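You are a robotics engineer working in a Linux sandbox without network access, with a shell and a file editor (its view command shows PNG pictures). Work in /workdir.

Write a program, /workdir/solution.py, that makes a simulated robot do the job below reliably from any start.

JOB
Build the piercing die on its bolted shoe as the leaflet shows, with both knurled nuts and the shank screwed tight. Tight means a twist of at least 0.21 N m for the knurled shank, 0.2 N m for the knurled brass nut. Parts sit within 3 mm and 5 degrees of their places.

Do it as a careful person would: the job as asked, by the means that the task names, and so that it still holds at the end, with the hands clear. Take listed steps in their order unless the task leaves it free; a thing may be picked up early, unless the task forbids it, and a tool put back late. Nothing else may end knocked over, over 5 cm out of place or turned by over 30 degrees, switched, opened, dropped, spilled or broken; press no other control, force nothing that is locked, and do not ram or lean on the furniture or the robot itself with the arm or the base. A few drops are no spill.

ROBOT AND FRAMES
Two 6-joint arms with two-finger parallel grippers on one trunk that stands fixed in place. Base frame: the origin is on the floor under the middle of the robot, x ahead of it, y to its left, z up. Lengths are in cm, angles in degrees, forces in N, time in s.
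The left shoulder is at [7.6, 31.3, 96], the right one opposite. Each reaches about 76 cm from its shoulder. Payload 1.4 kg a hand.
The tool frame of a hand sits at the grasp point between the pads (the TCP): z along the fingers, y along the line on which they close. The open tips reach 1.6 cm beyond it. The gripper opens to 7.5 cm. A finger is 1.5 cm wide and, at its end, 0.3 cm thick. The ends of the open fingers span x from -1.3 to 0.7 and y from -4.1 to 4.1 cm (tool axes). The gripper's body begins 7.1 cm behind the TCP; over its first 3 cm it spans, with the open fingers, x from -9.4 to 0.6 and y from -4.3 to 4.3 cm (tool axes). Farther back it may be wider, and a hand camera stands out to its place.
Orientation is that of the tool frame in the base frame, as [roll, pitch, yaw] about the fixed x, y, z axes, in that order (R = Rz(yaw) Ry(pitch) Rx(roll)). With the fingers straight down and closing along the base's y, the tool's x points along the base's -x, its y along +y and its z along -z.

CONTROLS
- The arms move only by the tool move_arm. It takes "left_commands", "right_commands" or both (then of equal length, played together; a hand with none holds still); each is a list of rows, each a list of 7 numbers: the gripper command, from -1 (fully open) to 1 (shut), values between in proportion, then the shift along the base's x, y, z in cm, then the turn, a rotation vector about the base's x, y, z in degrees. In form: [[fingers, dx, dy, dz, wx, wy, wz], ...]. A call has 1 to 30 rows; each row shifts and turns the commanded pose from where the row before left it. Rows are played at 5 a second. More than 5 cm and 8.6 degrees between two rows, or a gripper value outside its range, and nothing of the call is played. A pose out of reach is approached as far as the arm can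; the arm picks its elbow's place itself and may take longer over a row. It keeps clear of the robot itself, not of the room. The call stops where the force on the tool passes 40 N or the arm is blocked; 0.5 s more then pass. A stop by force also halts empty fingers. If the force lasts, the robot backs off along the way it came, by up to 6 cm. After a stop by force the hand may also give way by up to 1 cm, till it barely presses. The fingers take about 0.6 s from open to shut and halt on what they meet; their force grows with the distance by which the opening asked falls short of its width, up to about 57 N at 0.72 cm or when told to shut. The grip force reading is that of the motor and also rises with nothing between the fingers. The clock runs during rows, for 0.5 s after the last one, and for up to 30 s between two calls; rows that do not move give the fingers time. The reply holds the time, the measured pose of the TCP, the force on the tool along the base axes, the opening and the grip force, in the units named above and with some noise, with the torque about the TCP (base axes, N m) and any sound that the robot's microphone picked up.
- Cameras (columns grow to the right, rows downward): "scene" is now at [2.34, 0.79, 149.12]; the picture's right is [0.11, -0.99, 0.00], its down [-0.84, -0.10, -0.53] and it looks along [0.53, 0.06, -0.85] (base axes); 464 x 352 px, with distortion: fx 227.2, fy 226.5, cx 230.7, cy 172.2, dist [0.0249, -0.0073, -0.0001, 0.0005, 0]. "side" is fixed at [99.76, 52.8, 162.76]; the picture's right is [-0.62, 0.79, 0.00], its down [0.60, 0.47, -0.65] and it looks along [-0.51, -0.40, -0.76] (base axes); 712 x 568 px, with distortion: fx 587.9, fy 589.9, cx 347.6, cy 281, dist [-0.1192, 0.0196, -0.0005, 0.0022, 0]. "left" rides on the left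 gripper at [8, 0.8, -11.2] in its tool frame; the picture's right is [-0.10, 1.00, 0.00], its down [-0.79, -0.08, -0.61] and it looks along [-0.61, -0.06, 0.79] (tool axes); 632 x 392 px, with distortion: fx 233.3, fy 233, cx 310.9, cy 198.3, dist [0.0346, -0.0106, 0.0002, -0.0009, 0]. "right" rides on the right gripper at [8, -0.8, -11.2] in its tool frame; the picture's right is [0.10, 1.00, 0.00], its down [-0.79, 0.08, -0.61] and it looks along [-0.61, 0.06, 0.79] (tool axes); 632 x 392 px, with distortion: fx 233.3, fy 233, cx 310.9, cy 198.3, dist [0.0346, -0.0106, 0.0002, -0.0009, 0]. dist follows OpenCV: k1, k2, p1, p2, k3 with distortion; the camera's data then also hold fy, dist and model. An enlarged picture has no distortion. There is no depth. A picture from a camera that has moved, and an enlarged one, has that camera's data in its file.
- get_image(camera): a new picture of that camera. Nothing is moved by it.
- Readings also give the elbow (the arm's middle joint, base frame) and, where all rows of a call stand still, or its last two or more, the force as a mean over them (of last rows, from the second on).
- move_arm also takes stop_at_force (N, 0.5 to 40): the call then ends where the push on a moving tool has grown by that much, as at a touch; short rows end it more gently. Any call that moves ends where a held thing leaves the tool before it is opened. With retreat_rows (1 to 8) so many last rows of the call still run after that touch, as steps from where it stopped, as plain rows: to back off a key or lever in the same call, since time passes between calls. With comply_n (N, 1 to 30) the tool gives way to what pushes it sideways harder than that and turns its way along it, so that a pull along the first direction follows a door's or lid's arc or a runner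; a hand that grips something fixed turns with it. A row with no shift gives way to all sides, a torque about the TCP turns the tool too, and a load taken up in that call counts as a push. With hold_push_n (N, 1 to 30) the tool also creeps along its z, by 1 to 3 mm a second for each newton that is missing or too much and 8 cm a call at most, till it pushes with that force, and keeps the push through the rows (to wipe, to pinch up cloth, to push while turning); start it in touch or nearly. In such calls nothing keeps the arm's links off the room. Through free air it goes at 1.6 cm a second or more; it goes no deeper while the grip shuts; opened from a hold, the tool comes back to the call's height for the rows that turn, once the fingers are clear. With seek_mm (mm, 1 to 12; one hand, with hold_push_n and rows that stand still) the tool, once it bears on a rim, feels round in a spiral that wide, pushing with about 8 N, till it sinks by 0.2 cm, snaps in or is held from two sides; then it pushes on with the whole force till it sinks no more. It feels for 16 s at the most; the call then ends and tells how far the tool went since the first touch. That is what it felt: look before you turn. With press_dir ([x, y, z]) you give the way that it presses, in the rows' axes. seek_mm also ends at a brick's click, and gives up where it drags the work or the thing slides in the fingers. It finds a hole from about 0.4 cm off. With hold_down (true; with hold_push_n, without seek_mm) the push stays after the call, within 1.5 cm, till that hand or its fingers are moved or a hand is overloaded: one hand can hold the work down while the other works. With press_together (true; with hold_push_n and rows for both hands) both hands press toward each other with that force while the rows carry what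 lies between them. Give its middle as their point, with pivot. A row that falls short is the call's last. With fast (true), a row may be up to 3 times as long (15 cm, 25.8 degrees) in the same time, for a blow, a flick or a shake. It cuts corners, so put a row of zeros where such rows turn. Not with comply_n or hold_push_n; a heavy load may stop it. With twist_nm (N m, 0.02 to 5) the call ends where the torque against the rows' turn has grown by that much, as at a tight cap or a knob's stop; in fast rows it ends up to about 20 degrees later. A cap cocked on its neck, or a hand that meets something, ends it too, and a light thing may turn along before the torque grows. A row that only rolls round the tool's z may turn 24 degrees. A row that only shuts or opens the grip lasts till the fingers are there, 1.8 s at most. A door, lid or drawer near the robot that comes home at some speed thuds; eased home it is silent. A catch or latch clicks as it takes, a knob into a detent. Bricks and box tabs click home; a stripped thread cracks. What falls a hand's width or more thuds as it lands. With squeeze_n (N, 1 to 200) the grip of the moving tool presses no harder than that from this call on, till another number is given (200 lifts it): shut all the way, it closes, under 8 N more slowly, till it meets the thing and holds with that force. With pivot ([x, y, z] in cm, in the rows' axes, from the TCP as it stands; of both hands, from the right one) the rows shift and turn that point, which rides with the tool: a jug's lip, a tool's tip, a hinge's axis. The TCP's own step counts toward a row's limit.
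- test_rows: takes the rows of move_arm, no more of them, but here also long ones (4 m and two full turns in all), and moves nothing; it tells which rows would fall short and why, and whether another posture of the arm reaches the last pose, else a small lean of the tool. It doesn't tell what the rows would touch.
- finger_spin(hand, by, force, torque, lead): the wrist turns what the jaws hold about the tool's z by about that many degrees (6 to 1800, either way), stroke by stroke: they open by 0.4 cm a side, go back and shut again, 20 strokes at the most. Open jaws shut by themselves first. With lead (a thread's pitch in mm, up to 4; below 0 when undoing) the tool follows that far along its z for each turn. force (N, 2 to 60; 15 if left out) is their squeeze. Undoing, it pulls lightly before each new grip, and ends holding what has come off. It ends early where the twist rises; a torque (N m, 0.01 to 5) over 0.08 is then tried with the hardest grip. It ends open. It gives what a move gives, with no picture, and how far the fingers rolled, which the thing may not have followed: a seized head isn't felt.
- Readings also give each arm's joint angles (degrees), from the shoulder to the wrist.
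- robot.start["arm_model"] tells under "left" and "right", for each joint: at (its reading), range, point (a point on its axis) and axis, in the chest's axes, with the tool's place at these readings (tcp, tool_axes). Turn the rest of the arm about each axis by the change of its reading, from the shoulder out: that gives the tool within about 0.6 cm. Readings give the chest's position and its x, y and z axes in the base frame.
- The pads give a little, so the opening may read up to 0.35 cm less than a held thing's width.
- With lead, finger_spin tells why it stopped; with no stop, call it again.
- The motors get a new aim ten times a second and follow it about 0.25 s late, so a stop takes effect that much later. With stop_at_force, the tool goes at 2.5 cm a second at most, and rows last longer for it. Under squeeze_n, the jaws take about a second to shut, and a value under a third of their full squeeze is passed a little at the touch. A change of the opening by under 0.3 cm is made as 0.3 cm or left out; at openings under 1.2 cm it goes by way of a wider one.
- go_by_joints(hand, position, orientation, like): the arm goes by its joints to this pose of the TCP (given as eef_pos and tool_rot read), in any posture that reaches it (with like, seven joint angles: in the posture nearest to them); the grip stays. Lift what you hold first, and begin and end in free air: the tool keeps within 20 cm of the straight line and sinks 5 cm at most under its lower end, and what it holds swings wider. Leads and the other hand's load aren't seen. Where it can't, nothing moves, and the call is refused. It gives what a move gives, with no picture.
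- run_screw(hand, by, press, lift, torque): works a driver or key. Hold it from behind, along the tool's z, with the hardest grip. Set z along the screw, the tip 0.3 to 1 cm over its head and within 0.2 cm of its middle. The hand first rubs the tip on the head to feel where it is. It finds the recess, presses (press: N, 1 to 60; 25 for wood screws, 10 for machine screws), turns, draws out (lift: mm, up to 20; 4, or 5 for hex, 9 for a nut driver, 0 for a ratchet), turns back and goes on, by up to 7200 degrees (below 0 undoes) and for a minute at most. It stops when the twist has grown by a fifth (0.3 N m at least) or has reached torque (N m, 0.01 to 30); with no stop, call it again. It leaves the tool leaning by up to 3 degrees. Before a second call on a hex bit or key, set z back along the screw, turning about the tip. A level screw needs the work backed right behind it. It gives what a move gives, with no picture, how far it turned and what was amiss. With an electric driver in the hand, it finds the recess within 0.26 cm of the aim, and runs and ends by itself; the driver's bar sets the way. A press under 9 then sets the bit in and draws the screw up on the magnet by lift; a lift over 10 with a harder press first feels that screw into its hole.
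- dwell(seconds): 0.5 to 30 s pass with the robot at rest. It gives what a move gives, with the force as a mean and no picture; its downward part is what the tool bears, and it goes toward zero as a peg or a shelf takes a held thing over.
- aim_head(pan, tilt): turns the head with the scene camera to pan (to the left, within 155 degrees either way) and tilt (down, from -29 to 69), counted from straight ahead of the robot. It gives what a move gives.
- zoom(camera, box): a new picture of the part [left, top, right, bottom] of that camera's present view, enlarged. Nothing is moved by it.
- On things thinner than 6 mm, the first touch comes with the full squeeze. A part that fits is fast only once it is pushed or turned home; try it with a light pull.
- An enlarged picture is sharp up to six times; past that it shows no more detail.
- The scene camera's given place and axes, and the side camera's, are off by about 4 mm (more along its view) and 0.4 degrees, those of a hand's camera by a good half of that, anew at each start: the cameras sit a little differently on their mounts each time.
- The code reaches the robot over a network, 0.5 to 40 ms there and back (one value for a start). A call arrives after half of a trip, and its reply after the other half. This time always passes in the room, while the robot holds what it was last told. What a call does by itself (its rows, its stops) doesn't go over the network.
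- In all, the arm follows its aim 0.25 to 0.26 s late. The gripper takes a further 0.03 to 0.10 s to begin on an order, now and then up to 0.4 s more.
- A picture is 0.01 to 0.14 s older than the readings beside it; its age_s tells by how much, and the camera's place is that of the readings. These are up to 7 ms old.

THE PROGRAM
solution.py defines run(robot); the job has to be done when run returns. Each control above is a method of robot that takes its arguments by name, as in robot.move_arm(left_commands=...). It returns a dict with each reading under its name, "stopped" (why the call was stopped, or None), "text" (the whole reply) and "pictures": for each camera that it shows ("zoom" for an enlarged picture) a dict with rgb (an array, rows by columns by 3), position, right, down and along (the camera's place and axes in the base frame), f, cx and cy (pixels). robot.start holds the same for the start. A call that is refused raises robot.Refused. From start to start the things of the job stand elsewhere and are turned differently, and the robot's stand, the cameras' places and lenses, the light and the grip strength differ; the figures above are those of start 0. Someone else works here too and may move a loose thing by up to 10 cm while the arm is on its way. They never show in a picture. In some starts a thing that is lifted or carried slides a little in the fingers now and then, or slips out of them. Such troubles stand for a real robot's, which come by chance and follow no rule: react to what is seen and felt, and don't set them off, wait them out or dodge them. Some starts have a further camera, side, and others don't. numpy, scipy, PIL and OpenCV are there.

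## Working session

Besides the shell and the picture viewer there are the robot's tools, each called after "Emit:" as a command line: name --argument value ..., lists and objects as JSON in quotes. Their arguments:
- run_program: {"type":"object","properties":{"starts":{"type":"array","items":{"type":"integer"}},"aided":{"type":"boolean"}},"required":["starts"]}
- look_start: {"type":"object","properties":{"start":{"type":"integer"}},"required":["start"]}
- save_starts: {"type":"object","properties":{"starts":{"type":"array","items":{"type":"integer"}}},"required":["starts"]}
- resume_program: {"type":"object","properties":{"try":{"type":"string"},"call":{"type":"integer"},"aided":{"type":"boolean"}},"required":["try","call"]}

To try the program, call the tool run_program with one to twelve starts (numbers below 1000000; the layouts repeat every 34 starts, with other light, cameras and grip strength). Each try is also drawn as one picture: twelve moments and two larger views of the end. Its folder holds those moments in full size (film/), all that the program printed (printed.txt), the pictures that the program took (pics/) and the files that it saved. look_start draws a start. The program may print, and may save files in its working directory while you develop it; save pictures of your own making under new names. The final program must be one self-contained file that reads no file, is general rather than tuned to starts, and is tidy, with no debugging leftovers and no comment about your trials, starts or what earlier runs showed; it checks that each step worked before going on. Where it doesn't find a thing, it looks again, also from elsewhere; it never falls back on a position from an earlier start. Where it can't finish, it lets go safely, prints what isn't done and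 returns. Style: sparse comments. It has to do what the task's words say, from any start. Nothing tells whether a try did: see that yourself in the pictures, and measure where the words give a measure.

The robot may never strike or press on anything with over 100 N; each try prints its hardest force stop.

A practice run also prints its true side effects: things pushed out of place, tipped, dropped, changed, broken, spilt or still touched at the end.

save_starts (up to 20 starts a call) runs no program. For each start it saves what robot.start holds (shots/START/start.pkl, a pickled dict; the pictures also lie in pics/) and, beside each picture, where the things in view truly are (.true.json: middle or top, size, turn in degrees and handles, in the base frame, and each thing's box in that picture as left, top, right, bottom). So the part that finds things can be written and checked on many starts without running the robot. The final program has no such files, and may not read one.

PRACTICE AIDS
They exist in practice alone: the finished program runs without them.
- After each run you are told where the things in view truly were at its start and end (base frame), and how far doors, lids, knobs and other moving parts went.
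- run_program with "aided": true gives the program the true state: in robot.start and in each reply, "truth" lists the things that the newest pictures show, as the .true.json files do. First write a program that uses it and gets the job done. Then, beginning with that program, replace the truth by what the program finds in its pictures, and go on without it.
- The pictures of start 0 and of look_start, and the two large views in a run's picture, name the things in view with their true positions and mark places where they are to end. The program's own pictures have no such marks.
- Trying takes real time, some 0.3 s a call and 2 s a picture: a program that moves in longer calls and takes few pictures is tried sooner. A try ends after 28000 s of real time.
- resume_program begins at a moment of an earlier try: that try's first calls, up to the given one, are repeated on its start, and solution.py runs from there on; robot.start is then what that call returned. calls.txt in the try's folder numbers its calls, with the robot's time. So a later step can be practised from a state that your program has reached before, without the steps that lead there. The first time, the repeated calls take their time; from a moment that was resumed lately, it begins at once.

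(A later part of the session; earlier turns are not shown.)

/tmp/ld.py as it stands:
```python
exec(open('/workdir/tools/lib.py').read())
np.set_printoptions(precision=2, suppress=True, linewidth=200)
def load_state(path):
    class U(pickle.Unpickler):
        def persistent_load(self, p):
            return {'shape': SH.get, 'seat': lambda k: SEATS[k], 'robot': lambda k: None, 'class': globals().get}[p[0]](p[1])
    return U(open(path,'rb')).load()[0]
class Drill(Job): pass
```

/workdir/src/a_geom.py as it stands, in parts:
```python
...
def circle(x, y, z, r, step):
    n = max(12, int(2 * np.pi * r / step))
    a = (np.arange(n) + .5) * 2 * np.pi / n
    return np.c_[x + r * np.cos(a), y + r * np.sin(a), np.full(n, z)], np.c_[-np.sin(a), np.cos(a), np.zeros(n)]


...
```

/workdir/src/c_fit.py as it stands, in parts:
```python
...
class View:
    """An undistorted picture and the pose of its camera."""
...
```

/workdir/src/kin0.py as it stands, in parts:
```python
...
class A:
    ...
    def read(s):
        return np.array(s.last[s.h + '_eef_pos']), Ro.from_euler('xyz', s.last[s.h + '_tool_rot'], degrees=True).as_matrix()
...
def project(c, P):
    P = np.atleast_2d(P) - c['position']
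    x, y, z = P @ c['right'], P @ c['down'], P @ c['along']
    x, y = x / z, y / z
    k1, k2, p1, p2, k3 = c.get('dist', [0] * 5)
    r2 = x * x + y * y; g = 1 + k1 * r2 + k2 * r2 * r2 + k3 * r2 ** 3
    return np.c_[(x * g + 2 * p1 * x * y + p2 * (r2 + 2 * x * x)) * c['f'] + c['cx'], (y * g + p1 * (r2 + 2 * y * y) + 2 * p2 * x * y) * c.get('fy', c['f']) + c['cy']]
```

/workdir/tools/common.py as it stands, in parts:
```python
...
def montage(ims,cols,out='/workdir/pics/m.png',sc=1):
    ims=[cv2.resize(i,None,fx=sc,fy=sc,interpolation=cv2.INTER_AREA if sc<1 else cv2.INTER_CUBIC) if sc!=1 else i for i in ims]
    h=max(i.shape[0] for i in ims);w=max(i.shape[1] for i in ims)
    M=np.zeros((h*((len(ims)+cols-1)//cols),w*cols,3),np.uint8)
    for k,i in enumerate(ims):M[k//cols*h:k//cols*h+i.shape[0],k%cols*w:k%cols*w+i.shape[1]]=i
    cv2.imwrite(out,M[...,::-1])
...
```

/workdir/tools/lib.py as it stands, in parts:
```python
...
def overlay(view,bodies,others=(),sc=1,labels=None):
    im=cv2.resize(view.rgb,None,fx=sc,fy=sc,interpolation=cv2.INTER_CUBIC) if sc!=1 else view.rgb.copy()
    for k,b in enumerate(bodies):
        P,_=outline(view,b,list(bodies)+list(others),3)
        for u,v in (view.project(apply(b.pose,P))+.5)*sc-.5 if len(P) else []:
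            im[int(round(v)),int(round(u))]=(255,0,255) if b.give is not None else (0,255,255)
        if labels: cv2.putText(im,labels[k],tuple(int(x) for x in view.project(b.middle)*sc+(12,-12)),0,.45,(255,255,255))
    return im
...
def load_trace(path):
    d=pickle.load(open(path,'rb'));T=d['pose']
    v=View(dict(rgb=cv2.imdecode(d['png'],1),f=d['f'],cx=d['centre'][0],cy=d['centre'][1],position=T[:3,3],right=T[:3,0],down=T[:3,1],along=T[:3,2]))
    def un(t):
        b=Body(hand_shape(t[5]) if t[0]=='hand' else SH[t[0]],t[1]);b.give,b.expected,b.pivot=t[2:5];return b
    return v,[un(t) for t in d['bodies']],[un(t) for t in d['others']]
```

```bash
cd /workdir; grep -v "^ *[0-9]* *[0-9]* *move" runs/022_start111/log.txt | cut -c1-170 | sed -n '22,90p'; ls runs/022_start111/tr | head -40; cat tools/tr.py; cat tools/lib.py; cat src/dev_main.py
```

```text
17 9   found button 0.65 [39.01  1.53 74.  ] [0. 0. 1.]
17 9   found button 0.61 [50.67 31.04 74.  ] [0. 0. 1.]
17 9   found pin 0.67 [52.51 40.13 74.  ] [-0. -0.  1.]
19 22   assembly look left 0.92 hand [-0.41  1.26 -0.47 -1.13  1.69 -2.92]
21 25   assembly look left 0.88 hand [ 0.61  0.1  -0.08  0.8   0.24 -0.32]
23 28   assembly look left 0.89 hand [ 0.12  0.24 -0.05  0.39  0.19 -0.2 ]
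26 40   assembly look right 0.84 hand [-0.04  0.48 -0.19 -0.51  0.96  1.3 ]
28 43   assembly look right 0.86 hand [ 0.11 -0.02 -0.1  -0.24  0.43  0.19]
30 46   assembly look right 0.88 hand [ 0.14  0.01 -0.06  0.09  0.28 -0.09]
30 46 PILLAR -8.5 left cost 7.2 tilt 50 elbow 61/61 [64.8  27.93 74.6 ] [ 0. -0.  1.] final
33 59   look pillar 1.04 body [-0.16  0.13 -0.    0.11 -0.45 -0.  ] hand [ 0.15 -0.11  0.17 -0.07 -0.03 -0.05]
35 60   look pillar 0.97 body [-0.    0.    0.    0.14 -0.18 -0.  ] hand [ 0.03 -0.02 -0.02 -0.03  0.02 -0.01]
39 64   before grip [-0.12 -0.01  0.01 -1.07  0.87 -0.6 ]
40 65   gripped 1.52 53.2 [-0.11 -0.    0.04 -1.03  0.85 -0.67]
42 68 DROP pillar 4 [65.58 26.44 84.36] bottom 10.3
Trying again: the pillar slipped out of the fingers
45 71 TROUBLE 
59 78 survey for ['pillar']
98 186   check pillar 0.08 [ 0.01 -0.01 -0.25 -0.15 -0.16  0.  ] hand [-0.01  0.04  0.07  0.04  0.37  0.11]
100 190   check pillar 0.30 [ 0.02 -0.03  1.81 -0.32 -0.68  0.  ] hand [ 0.15 -0.06  0.08 -0.16  0.09 -0.04]
102 194   check pillar 0.21 [-0.   -0.02  1.76 -0.22  0.07  0.  ] hand [-0.08  0.05  0.03  0.29  0.07 -0.09]
Trying again: the pillar is not at its seat
102 194 TROUBLE 
116 201 survey for ['pillar']
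154 292   check pillar 0.13 [-0.   -0.01  1.78 -0.02  0.03  0.  ] hand [-0.03 -0.    0.15  0.03  0.12  0.07]
156 295   check pillar 0.25 [ 0.03 -0.01 -0.22 -0.07 -0.93 -0.  ] hand [ 0.13 -0.02  0.02 -0.2   0.06  0.03]
158 300   check pillar 0.19 [ 0.   -0.02  1.72 -0.02 -0.15 -0.  ] hand [-0.05  0.04 -0.    0.21  0.01 -0.03]
Trying again: the pillar is not at its seat
158 300 TROUBLE 
172 307 survey for ['pillar']
210 400   check pillar 0.13 [-0.04 -0.02  1.84 -0.07  0.39 -0.  ] hand [ 0.01 -0.03  0.05 -0.07  0.06 -0.02]
212 403   check pillar 0.33 [ 0.02 -0.02  1.8  -0.21 -0.69  0.  ] hand [ 0.05  0.01  0.03 -0.12  0.13  0.1 ]
214 407   check pillar 0.19 [-0.   -0.02  1.52 -0.1  -0.08 -0.  ] hand [-0.05  0.02 -0.01  0.24  0.11 -0.02]
Trying again: the pillar is not at its seat
214 407 TROUBLE 
228 414 survey for ['pillar']
266 509   check pillar 0.13 [-0.01 -0.01  1.81 -0.08  0.13  0.  ] hand [-0.01  0.01 -0.   -0.03  0.08  0.04]
268 512   check pillar 0.22 [ 0.03 -0.01 -0.22 -0.09 -0.89  0.  ] hand [ 0.13 -0.04  0.07 -0.1   0.04 -0.04]
270 517   check pillar 0.19 [-0.   -0.02  1.71 -0.43  0.19 -0.  ] hand [-0.09  0.01 -0.    0.22 -0.02 -0.01]
Trying again: the pillar is not at its seat
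270 517 TROUBLE 
284 524 survey for ['pillar']
322 614   check pillar 0.07 [ 0.01  0.    1.7  -0.02 -0.1   0.  ] hand [-0.01  0.02  0.02 -0.07  0.11 -0.  ]
324 617   check pillar 0.29 [ 0.02 -0.01  1.77 -0.16 -0.7   0.  ] hand [ 0.11 -0.02 -0.01 -0.17  0.09  0.09]
326 622   check pillar 0.19 [-0.01 -0.02  1.4  -0.38  0.12 -0.  ] hand [-0.07  0.01 -0.02  0.24  0.02 -0.06]
Trying again: the pillar is not at its seat
326 622 TROUBLE 
340 628 survey for ['pillar']
378 719   check pillar 0.13 [-0.03 -0.01  1.84 -0.    0.33  0.  ] hand [-0.01 -0.03  0.01 -0.15 -0.01 -0.03]
380 723   check pillar 0.29 [ 0.01 -0.04  1.83 -0.42 -0.65  0.  ] hand [ 0.12  0.    0.05 -0.08  0.07  0.1 ]
382 727   check pillar 0.20 [-0.   -0.02  1.71 -0.1   0.01 -0.  ] hand [-0.08  0.07 -0.02  0.3  -0.02 -0.1 ]
Trying again: the pillar is not at its seat
382 727 TROUBLE 
396 734 survey for ['pillar']
434 825   check pillar 0.13 [-0.04 -0.03  1.85 -0.23  0.32 -0.  ] hand [-0.01 -0.03 -0.   -0.16  0.06  0.03]
436 828   check pillar 0.12 [ 0.01 -0.01  1.75 -0.04 -0.08  0.  ] hand [ 0.03  0.    0.04 -0.09 -0.15 -0.  ]
438 833   check pillar 0.19 [-0.01 -0.01  1.34 -0.14 -0.    0.  ] hand [-0.03 -0.01  0.02  0.18  0.05  0.  ]
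Trying again: the pillar is not at its seat
438 833 TROUBLE 
452 840 survey for ['pillar']
490 931   check pillar 0.06 [ 0.   -0.    1.67 -0.12 -0.06  0.  ] hand [-0.02  0.02 -0.02 -0.01  0.12  0.04]
492 935   check pillar 0.26 [ 0.03 -0.   -0.27 -0.03 -0.82  0.  ] hand [ 0.07 -0.04  0.03 -0.22  0.05  0.  ]
494 939   check pillar 0.20 [-0.   -0.01  1.45 -0.15 -0.    0.  ] hand [-0.04  0.02  0.03  0.29 -0.05 -0.05]
Trying again: the pillar is not at its seat
494 939 TROUBLE 
508 946 survey for ['pillar']
546 1039   check pillar 0.15 [-0.03 -0.01  1.83  0.02  0.29 -0.  ] hand [-0.01 -0.    0.02 -0.02  0.05  0.02]
548 1042   check pillar 0.27 [ 0.01 -0.03  1.82 -0.3  -0.61  0.  ] hand [ 0.15 -0.09  0.07 -0.25  0.03 -0.04]
550 1047   check pillar 0.20 [-0.   -0.01  1.46 -0.19  0.02 -0.  ] hand [-0.1   0.1   0.01  0.35  0.01 -0.04]
0017_survey.jpg
0017_survey.pkl
0019_assembly.jpg
0019_assembly.pkl
0021_assembly.jpg
0021_assembly.pkl
0023_assembly.jpg
0023_assembly.pkl
0026_assembly.jpg
0026_assembly.pkl
0028_assembly.jpg
0028_assembly.pkl
0030_assembly.jpg
0030_assembly.pkl
0033_look.jpg
0033_look.pkl
0035_look.jpg
0035_look.pkl
0059_survey.jpg
0059_survey.pkl
0061_around.jpg
0061_around.pkl
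0063_around.jpg
0063_around.pkl
0065_around.jpg
0065_around.pkl
0067_around.jpg
0067_around.pkl
0069_around.jpg
0069_around.pkl
0072_around.jpg
0072_around.pkl
0075_around.jpg
0075_around.pkl
0078_around.jpg
0078_around.pkl
0081_around.jpg
0081_around.pkl
0084_around.jpg
0084_around.pkl
import sys;sys.path.insert(0,'/workdir/tools')
from common import *
run=sys.argv[1];fs=[f for a in sys.argv[2:] for f in sorted(glob.glob('/workdir/runs/%s/tr/%04d_*.jpg'%((a.split(':')[0],int(a.split(':')[1])) if ':' in a else (run,int(a)))))]
print([f.split('/')[-1] for f in fs]);montage([cv2.imread(f)[...,::-1] for f in fs],2,sc=float(os.environ.get('SC',1)))
import sys,time;sys.path.insert(0,'/workdir/tools')
from common import *
for _f in sorted(glob.glob('/workdir/src/[a-w]_*.py')): exec(compile(open(_f).read(),_f,'exec'))
def overlay(view,bodies,others=(),sc=1,labels=None):
    im=cv2.resize(view.rgb,None,fx=sc,fy=sc,interpolation=cv2.INTER_CUBIC) if sc!=1 else view.rgb.copy()
    for k,b in enumerate(bodies):
        P,_=outline(view,b,list(bodies)+list(others),3)
        for u,v in (view.project(apply(b.pose,P))+.5)*sc-.5 if len(P) else []:
            im[int(round(v)),int(round(u))]=(255,0,255) if b.give is not None else (0,255,255)
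        if labels: cv2.putText(im,labels[k],tuple(int(x) for x in view.project(b.middle)*sc+(12,-12)),0,.45,(255,255,255))
    return im
SH={s.name:s for s in (SHOE,RACK,LEAFLET,BLOCK,STRIPPER,HOLDER,BUTTON,PIN,SPACER,NUT,PILLAR,SPRING,BUSH,PUNCH,DISC,SHANK)}
def calib(items,make,D,names,reaches=(6,4,3,2,2,1.5,1.5),rest=None):
    """items: (view, body(loosened), others); make(D)->solids"""
    for reach in reaches:
        S=Shape('x',make(D));n=len(names);H=np.zeros((n,n));g=np.zeros(n)
        for v,b,oth in items:
            b.shape=S;refine([v],[b],oth,(reach,reach))
            step=2.5*norm(b.middle-v.eye)/v.f*1.00037
            eye=apply(inv(b.pose),v.eye)
            def pts(S): return [np.vstack(x) for x in zip(*[e for s in S for e in s.edges(eye,step)])]
            P,Dd=pts(S.solids);W=apply(b.pose,P)
            keep=~np.any([crosses(s,P,eye,-.015) for s in S.solids],0)&v.inside(v.project(W))
            for o in oth: keep&=~o.hides(W,v.eye,.1 if o.name=='hand' else -.015)
            uv,nn=drawn(v,b,P,Dd);miss,w=v.nearest_edges(uv,nn,reach);w=w*keep/(1+(miss/max(.5,reach/3))**2)/3
            J=[]
            for k in range(6):
                d=np.zeros(6);d[k]=1e-3
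                J.append(((v.project(apply(nudged(b.pose,d,apply(b.pose,b.pivot)),P))-uv)*nn).sum(1)/1e-3)
            for nm in names:
                d=dict(D);d[nm]+=1e-6;P2=pts(make(d))[0]
                J.append(((v.project(apply(b.pose,P2))-uv)*nn).sum(1)/1e-6 if P2.shape==P.shape else 0*miss)
            J=np.array(J).T;pr=np.linalg.inv(b.give);A=J.T@(J*w[:,None]);A[:6,:6]+=pr;r=J.T@(w*miss);r[:6]-=pr@offset(b)
            K=np.linalg.solve(A[:6,:6],A[:6,6:]);H+=A[6:,6:]-A[6:,:6]@K;g+=r[6:]-K.T@r[:6]
        d=np.linalg.solve(H+np.eye(n)*20,g)
        for nm,x in zip(names,d): D[nm]=float(D[nm]+x)
    sd=np.sqrt(np.diag(np.linalg.inv(H+np.eye(n))))
    print(len(items),' '.join('%s=%.3f(%.3f)'%(nm,D[nm],s) for nm,s in zip(names,sd)))
def nudge_to(v,b,others,reach,blur=1.5):
    P,Dd=outline(v,b,others,2.5)
    if len(P)<12: return 0
    uv,n=drawn(v,b,P,Dd);s,at=peak(slide(v.edges,uv,n,reach,blur))
    c=b.middle;b.pose=shifted(b.pose,v.on_level(v.project(c)+at-reach,c[2])-c);return s
def note(*a): print(*a)
def trace(*a): pass
def load_trace(path):
    d=pickle.load(open(path,'rb'));T=d['pose']
    v=View(dict(rgb=cv2.imdecode(d['png'],1),f=d['f'],cx=d['centre'][0],cy=d['centre'][1],position=T[:3,3],right=T[:3,0],down=T[:3,1],along=T[:3,2]))
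    def un(t):
        b=Body(hand_shape(t[5]) if t[0]=='hand' else SH[t[0]],t[1]);b.give,b.expected,b.pivot=t[2:5];return b
    return v,[un(t) for t in d['bodies']],[un(t) for t in d['others']]


import os, sys, pickle, time, traceback
sys.stdout = open('log.txt', 'w', buffering=1)
np.set_printoptions(precision=2, suppress=True, linewidth=200)
DEV = dict(calls=0, t=0.0, n=0, pics=0)
SH = {s.name: s for s in (SHOE, RACK, LEAFLET, BLOCK, STRIPPER, HOLDER, BUTTON, PIN, SPACER, NUT, PILLAR, SPRING, BUSH, PUNCH, DISC, SHANK)}
os.makedirs('tr', exist_ok=True)
START = int(os.getcwd().split('start')[-1].split('_')[0])


def note(*a):
    print('%d %.0f' % (DEV['calls'], DEV['t']), *a)


def trace(tag, view, bodies, *others):
    im = view.rgb.copy()
    for b in bodies:
        P, _ = outline(view, b, [*bodies, *others], 5)
        for u, v in view.project(apply(b.pose, P)) if len(P) else []:
            im[int(round(v)), int(round(u))] = (255, 0, 255)
    name = 'tr/%04d_%s' % (DEV['calls'], tag)
    while os.path.exists(name + '.jpg'): name += '_'
    cv2.imwrite(name + '.jpg', im[..., ::-1], [cv2.IMWRITE_JPEG_QUALITY, 92])
    pack = lambda b: (b.name, b.pose, b.give, b.expected, b.pivot, b.shape.solids[0].half * 2 if b.name == 'hand' else 0)
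    pickle.dump(dict(png=cv2.imencode('.webp', view.rgb, [cv2.IMWRITE_WEBP_QUALITY, 97])[1], f=view.f, centre=view.centre, pose=view.pose,
                     bodies=[pack(b) for b in bodies], others=[pack(b) for b in others]), open(name + '.pkl', 'wb'))


class Counted:
    Refused = None

    def __init__(self, robot):
        self.robot, self.start, self.Refused = robot, robot.start, robot.Refused

    def __getattr__(self, name):
        def call(**kw):
            t0 = time.time()
            r = getattr(self.robot, name)(**kw)
            DEV.setdefault('real', {}).setdefault(name, []).append(time.time() - t0)
            DEV['calls'] += 1
            DEV['t'] = r.get('t', DEV['t'])
            if 't' in r:
                pickle.dump((name, kw, {k: v for k, v in r.items() if k not in ('pictures', 'arm_model')}), open('moves.pkl', 'ab'))
                DEV['last'] = {k: v for k, v in r.items() if k != 'pictures'}
            if r.get('stopped') or 'out of reach' in r.get('text', '') or 'sound' in r.get('text', '').lower() or 'hear' in r.get('text', '').lower():
                note('   >>', name, r.get('stopped'), '|', ' / '.join(l for l in r['text'].split('\n') if not l.startswith(('left_', 'right_', 'chest', 'head', 't:')))[:500])
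            return r
        return call


def checkpoint(job):
    import io
    class P(pickle.Pickler):
        def persistent_id(self, o):
            if isinstance(o, Shape) and o.name in SH: return ('shape', o.name)
            if isinstance(o, Seat): return ('seat', SEATS.index(o))
            if isinstance(o, Counted): return ('robot', '')
            if isinstance(o, type) and globals().get(o.__name__) is o and o.__module__ == Job.__module__: return ('class', o.__name__)
    os.makedirs('state', exist_ok=True)
    P(open('state/%d.pkl' % DEV['calls'], 'wb')).dump((job, dict(DEV)))
    note('checkpoint', {k: (len(v), round(sum(v))) for k, v in DEV.get('real', {}).items()}, 'cpu %.0f' % time.process_time())


def resumed(robot):
    if robot.start['t'] < .01:
        return None
    class U(pickle.Unpickler):
        def persistent_load(self, p):
            return {'shape': SH.get, 'seat': lambda k: SEATS[k], 'robot': lambda k: robot, 'class': globals().get}[p[0]](p[1])
    job, dev = U(open(open('/workdir/resume.txt').read().strip(), 'rb')).load()
    DEV.update(dev)
    for arm in job.arms:
        note('resumed', robot.start['t'], dev['t'], robot.start.get(arm.name + '_eef_pos'), dev['last'][arm.name + '_eef_pos'])
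    return job
```

View /workdir/runs/022_start111/film.png

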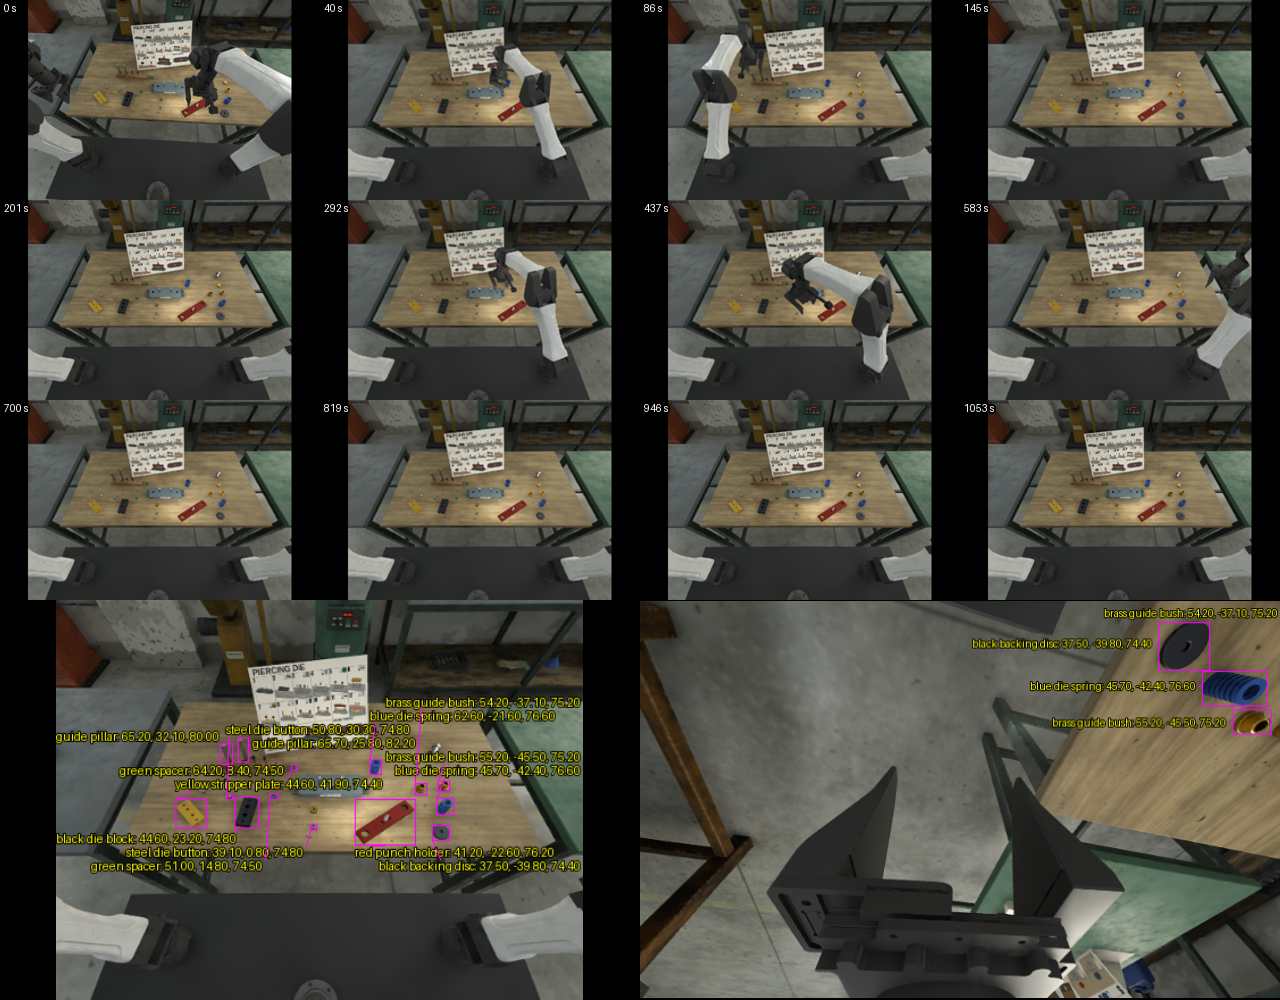

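```bash
cd /workdir && cat > /tmp/q1.py <<'EOF'
exec(open('/workdir/tools/lib.py').read())
v,bs,o=load_trace('/workdir/runs/022_start111/tr/0059_survey.pkl')
uv=v.project(np.array([65.7,26.6,82.]))
print(uv,v.size)
a=v.rgb[max(int(uv[1])-150,0):int(uv[1])+200,int(uv[0])-200:int(uv[0])+200]
v2,bs2,o=load_trace('/workdir/runs/022_start111/tr/0061_around.pkl')
im=overlay(v2,bs2)
a=cv2.resize(a,None,fx=2,fy=2)
H=max(a.shape[0],im.shape[0])
out=np.zeros((H,a.shape[1]+im.shape[1],3),np.uint8);out[:a.shape[0],:a.shape[1]]=a;out[:im.shape[0],a.shape[1]:]=im
cv2.imwrite('/workdir/pics/m.png',out[...,::-1])
EOF
python3 /tmp/q1.py; cat /tmp/reg.py
```

```text
[782.83  57.3 ] [2280  744]
exec(open('/tmp/ld.py').read())
import re
def note(*a): pass
# later surveys in which something was found: search again with the present code
n=0
for log in sorted(glob.glob('/workdir/runs/01[5-9]_start*/log.txt')+glob.glob('/workdir/runs/02[01]_start*/log.txt')):
    seen={}
    for l in open(log):
        m=re.match(r'(\d+) (\d+)   found (\w+) ([\d.]+) \[(.*?)\]',l)
        if m and int(m[2])>20: seen.setdefault(int(m[1]),[]).append((m[3],float(m[4]),np.array(m[5].split(),float)))
    for call,fs in list(seen.items())[:(12 if 'start73' in log else 2)]:
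        p=log.replace('log.txt','tr/%04d_survey.pkl'%call)
        if not os.path.exists(p): continue
        v,bodies,_=load_trace(p);ov=Overview([v]);ov.keep_to(ov.table())
        known=[b for b in bodies if not any(b.name==n and norm(b.position-q)<.05 for n,s,q in fs)]
        sc=[];note=lambda *a: sc.append(a[0].split()[-1])
        t=time.time();f=find_parts(ov,known,[SH[n] for n,_,_ in fs],True)
        old=[b for b in bodies if b not in known]
        print(log[14:25],call,[(n,s) for n,s,_ in fs],sc,['%.1f%s'%(min(norm(b.middle-o.middle) for o in old),' askew' if is_askew(b) else '') for b in f],'%.1fs'%(time.time()-t),flush=True)
```

View /workdir/pics/m.png

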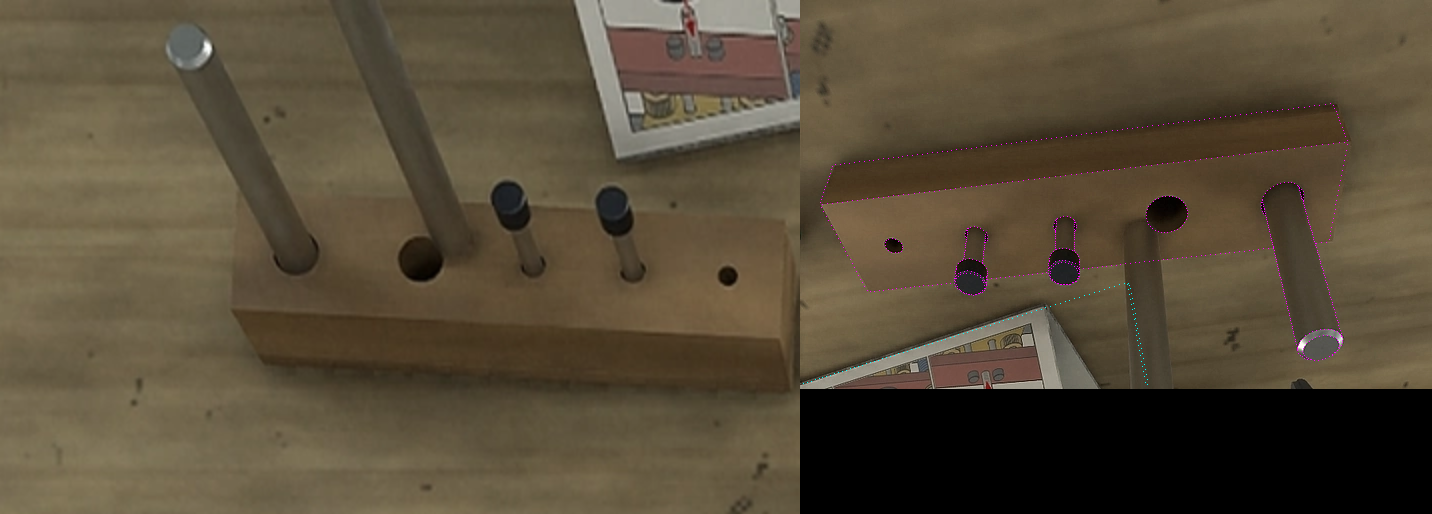

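```bash
cd /workdir && cat > /tmp/q2.py <<'EOF'
exec(open('/workdir/tools/lib.py').read())
import json
ims=[]
for s in (0,9,13,19):
    d=pickle.load(open('/workdir/shots/%d/start.pkl'%s,'rb'))
    v=View(d['pictures']['scene'])
    im=cv2.resize(v.rgb,None,fx=2,fy=2,interpolation=cv2.INTER_CUBIC)
    for x in (20,78,86,94):
        P=np.array([[x,y,74.] for y in np.arange(-80,81,4)])
        for u,w in v.project(P)*2:
            cv2.circle(im,(int(u),int(w)),1,(255,0,255),-1)
    ims.append(im[60:460,100:830])
montage(ims,2,sc=1)
EOF
python3 /tmp/q2.py; cat /tmp/d.py; ls shots/0 shots/15; cat tools/fake.py | head -80
```

```text
exec(open('/workdir/tools/lib.py').read())
from collections import defaultdict
ims=[];OUT={}
for s in map(int,sys.argv[1:]):
    t0=time.time()
    ov=Overview([View(p) for p in pickle.load(open(f'/workdir/shots/{s}/tiles.pkl','rb'))],np.array([16,-95.]),np.array([78,95.]))
    tab=ov.table();ov.keep_to(tab);lf=ov.leaflet();known=[];lab=[];log=[]
    if lf: known.append(lf);ov.explain(lf);lab.append('leaflet');log.append('leaf %s %.0f'%(lf.position[:2],heading(lf.pose[:3,0])))
    t1=time.time()
    for group in ([(SHOE,1,0)],[(RACK,1,0)],[(HOLDER,1,0)],[(STRIPPER,1,0)],[(BLOCK,1,0)],[(DISC,1,0),(SPRING,2,0),(SPACER,2,0),(BUSH,2,0),(NUT,2,0),(SHANK,1,1)],[(BUTTON,2,0)],[(PIN,1,0),(PIN,1,1)]):
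        c=[];need={}
        for sh,n,f in group: c+=ov.search(sh,rests_of(sh,f),known,n+4);need[sh]=n
        rest=defaultdict(float)
        for sc,b in sorted(c,key=lambda x:-x[0]):
            if any(clash(b,o) for o in known): continue
            if need[b.shape]>0:
                need[b.shape]-=1;known.append(b);ov.explain(b,known);lab.append('%s %.2f'%(b.name,sc));log.append(lab[-1])
                if b.shape is RACK:
                    for (x,r),sh in zip(RACK_HOLES,(PILLAR,PILLAR,PUNCH,PUNCH)):
                        p=Body(sh,b.pose@frame((x,0,.6)));refine([ov],[p.loosen(leeway((.1,.1,0),(2,2,0)),Z*1.0)],known,(4,3,2,1.5));sc=ov.rate(p,known);known.append(p);ov.explain(p,known);lab.append('%.2f'%sc);log.append(lab[-1])
            else: rest[b.name]=max(rest[b.name],sc)
        log.append('('+' '.join('%s %.2f'%(k[:3],v) for k,v in rest.items())+')')
    log.append('patches '+str([(ov.on_level(u,75)[:2].round(),round(float(a),1)) for u,a in ov.patches()]))
    bad=[]
    for th in truth(s):
        k={'plate':'stripper'}.get(th['name'].split()[-1],th['name'].split()[-1])
        d=min([norm(b.middle-th['centre']) for b in known if b.name==k]+[99])
        if d>2: bad.append('%s %.1f'%(k,d))
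    print(s,'%.1f %.1f'%(t1-t0,time.time()-t1),' '.join(l for l in log if l[:4] not in('leaf','shoe','hold','stri','bloc','spri','spac','nut ','disc','bush','()')),'BAD',bad)
    ims.append(overlay(ov,known,labels=lab));pickle.dump([(b.name,b.pose) for b in known],open(f'/workdir/shots/{s}/found.pkl','wb'))
montage(ims[:2],1)
shots/0:
found.pkl
pics
start.pkl
stitch.pkl
tiles.pkl

shots/15:
pics
start.pkl
# dry run of solution.py with a friction-only arm and perfect vision: python3 tools/fake.py START
import sys,os,pickle,numpy as np
S=int(sys.argv[1]);d='/tmp/fake_start%d'%S;os.system('rm -rf %s;mkdir -p %s'%(d,d));os.chdir(d)
out=sys.stdout
G={'__name__':'sol'};exec(compile(open('/workdir/solution.py').read(),'/workdir/solution.py','exec'),G);globals().update({k:v for k,v in G.items() if k[0]!='_'})
rng=np.random.default_rng(S)
class Fake:
    Refused=ValueError
    def __init__(s):
        s.start=pickle.load(open('/workdir/shots/%d/start.pkl'%S,'rb'));s.t=0;s.pics=0
        s.cmd={n:frame(s.start[n+'_eef_pos'],Rotation.from_euler('xyz',s.start[n+'_tool_rot'],degrees=True).as_matrix()) for n in('left','right')}
        s.q={n:inverse(1 if n=='left' else -1,s.cmd[n]) for n in s.cmd};s.w={n:7.5 for n in s.cmd};s.width=0
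    def move_arm(s,**kw):
        r=dict(stopped=None,text='')
        for n in s.cmd:
            side=1 if n=='left' else -1;rows=kw.get(n+'_commands',[]);assert len(rows)<=30
            arm=JOB[0].arms[n=='right']
            for row in rows:
                k=3 if kw.get('fast') else 1
                assert norm(row[1:4])<=5*k and norm(row[4:])<=8.6*k and -1<=row[0]<=1 and all(type(x) in(float,int) for x in row),row
                s.cmd[n]=frame(s.cmd[n][:3,3]+row[1:4],turn(row[4:])@s.cmd[n][:3,:3]);a=inverse(side,s.cmd[n])+arm.sag(s.q[n])
                p=PLAY+rng.normal(size=6)*SCATTER*.7;s.q[n]=np.clip(s.q[n],a-abs(p),a+abs(p));s.t+=.2
                s.w[n]=max((1-row[0])*3.75,s.width-.05)
            if rows and rng.random()<.01 and not arm.held and s.w[n]>6:
                r['text']='out of reach';s.cmd[n]=nudged(forward(side,s.q[n]),rng.normal(size=6)*np.repeat([.3,2],3),forward(side,s.q[n])[:3,3])
            T=forward(side,s.q[n]);r.update({n+'_eef_pos':T[:3,3],n+'_tool_rot':Rotation.from_matrix(T[:3,:3]).as_euler('xyz',degrees=True),n+'_gripper_width':s.w[n],n+'_ft_force':[0,0,0],n+'_moment':[0,0,0],n+'_grasp_force':50*(s.w[n]<s.width)})
        s.t+=.5;r['t']=s.t;return r
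    def zoom(s,camera,box):
        s.pics+=1;assert len(box)==4 and box[2]>box[0] and box[3]>box[1]
        return dict(pictures=dict(zoom=s.start['pictures'][camera]))
R=Fake();JOB=[]
def lock(view,bodies,others=(),hand=None):
    for b in [*bodies,hand]:
        if b is not None and b.give is not None: b.spread=b.give*.05
    return .9
FOUND=[Body(G['SH'][n],T) for n,T in pickle.load(open('/workdir/shots/%d/found.pkl'%S,'rb'))]
class Ov:
    y=next(b for b in FOUND if b.name=='shoe').position[1];corners=np.array([[23,y-64,74],[85,y-64,74],[85,y+64,74],[23,y+64,74.]])
    def leaflet(s): return next((b for b in FOUND if b.name=='leaflet'),None)
    def confirms(s,*a): return True
def find(ov,known,wanted,upset=False,ghosts=()):
    got=[];wanted=list(wanted)
    for b in FOUND:
        if b.shape in wanted and b not in known: got.append(b);wanted.remove(b.shape)
    return got
G.update(lock_on=lock,refine=lambda views,bodies,others=(),reaches=0,hand=None:lock(views,bodies,others,hand),agreement=lambda *a:.9,trace=lambda *a:0,checkpoint=lambda j:0,
         take_overview=lambda *a:Ov(),find_parts=find)
_init=Job.__init__
def init(self,robot): JOB[:]=[self];_init(self,robot)
Job.__init__=init
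_take=Job.take
def take(self,body,*a): R.width=body.shape.grip.width;return _take(self,body,*a)
Job.take=take
_shove=Job.shove
def shove(self,body):
    R.width=0;plan=plan_shove(self.room(body),self.room(),self.corners,self.arms,body)
    if plan:
        a,b=(apply(T,TIP*Z) for T in plan[1:]);way=unit((b-a)*(1,1,0));P=body.points();P=P[abs((P-a)@np.cross(Z,way))<.6];p=P[(P@way).argmin()]
        new=pushed(body,p,way*((b-p)@way+.7))[-1]
    _s=self.survey
    def sv(): body.pose=new;_s()
    self.survey=sv
    try: _shove(self,body)
    finally: del self.survey
Job.shove=shove
H={}
_measure=Job.measure
def measure(self,arm,seat,heights,enough):
    H['now']=seat;h=H.setdefault(seat,.8 if seat.shape in THREADED else .5 if rng.random()<.25 else 0)
    return _measure(self,arm,seat,[h],enough)
Job.measure=measure
_press=Job.press
def press(self,seat): R.width=0;_press(self,seat);H[seat]=0
Job.press=press
_twist=Arm.twist
def twist(self,path,opening,fast):
    seat=H['now'];R.width=2*seat.shape.high[0];_twist(self,path,opening,fast);step=4
    H[seat]-=(len(path)-1)*step/360*.125
    t=max(-H[seat],0)/.125*360/16*.2
    if self.fingers<.9 and t>.2: t=.2;H[seat]=-.125*16/360
```

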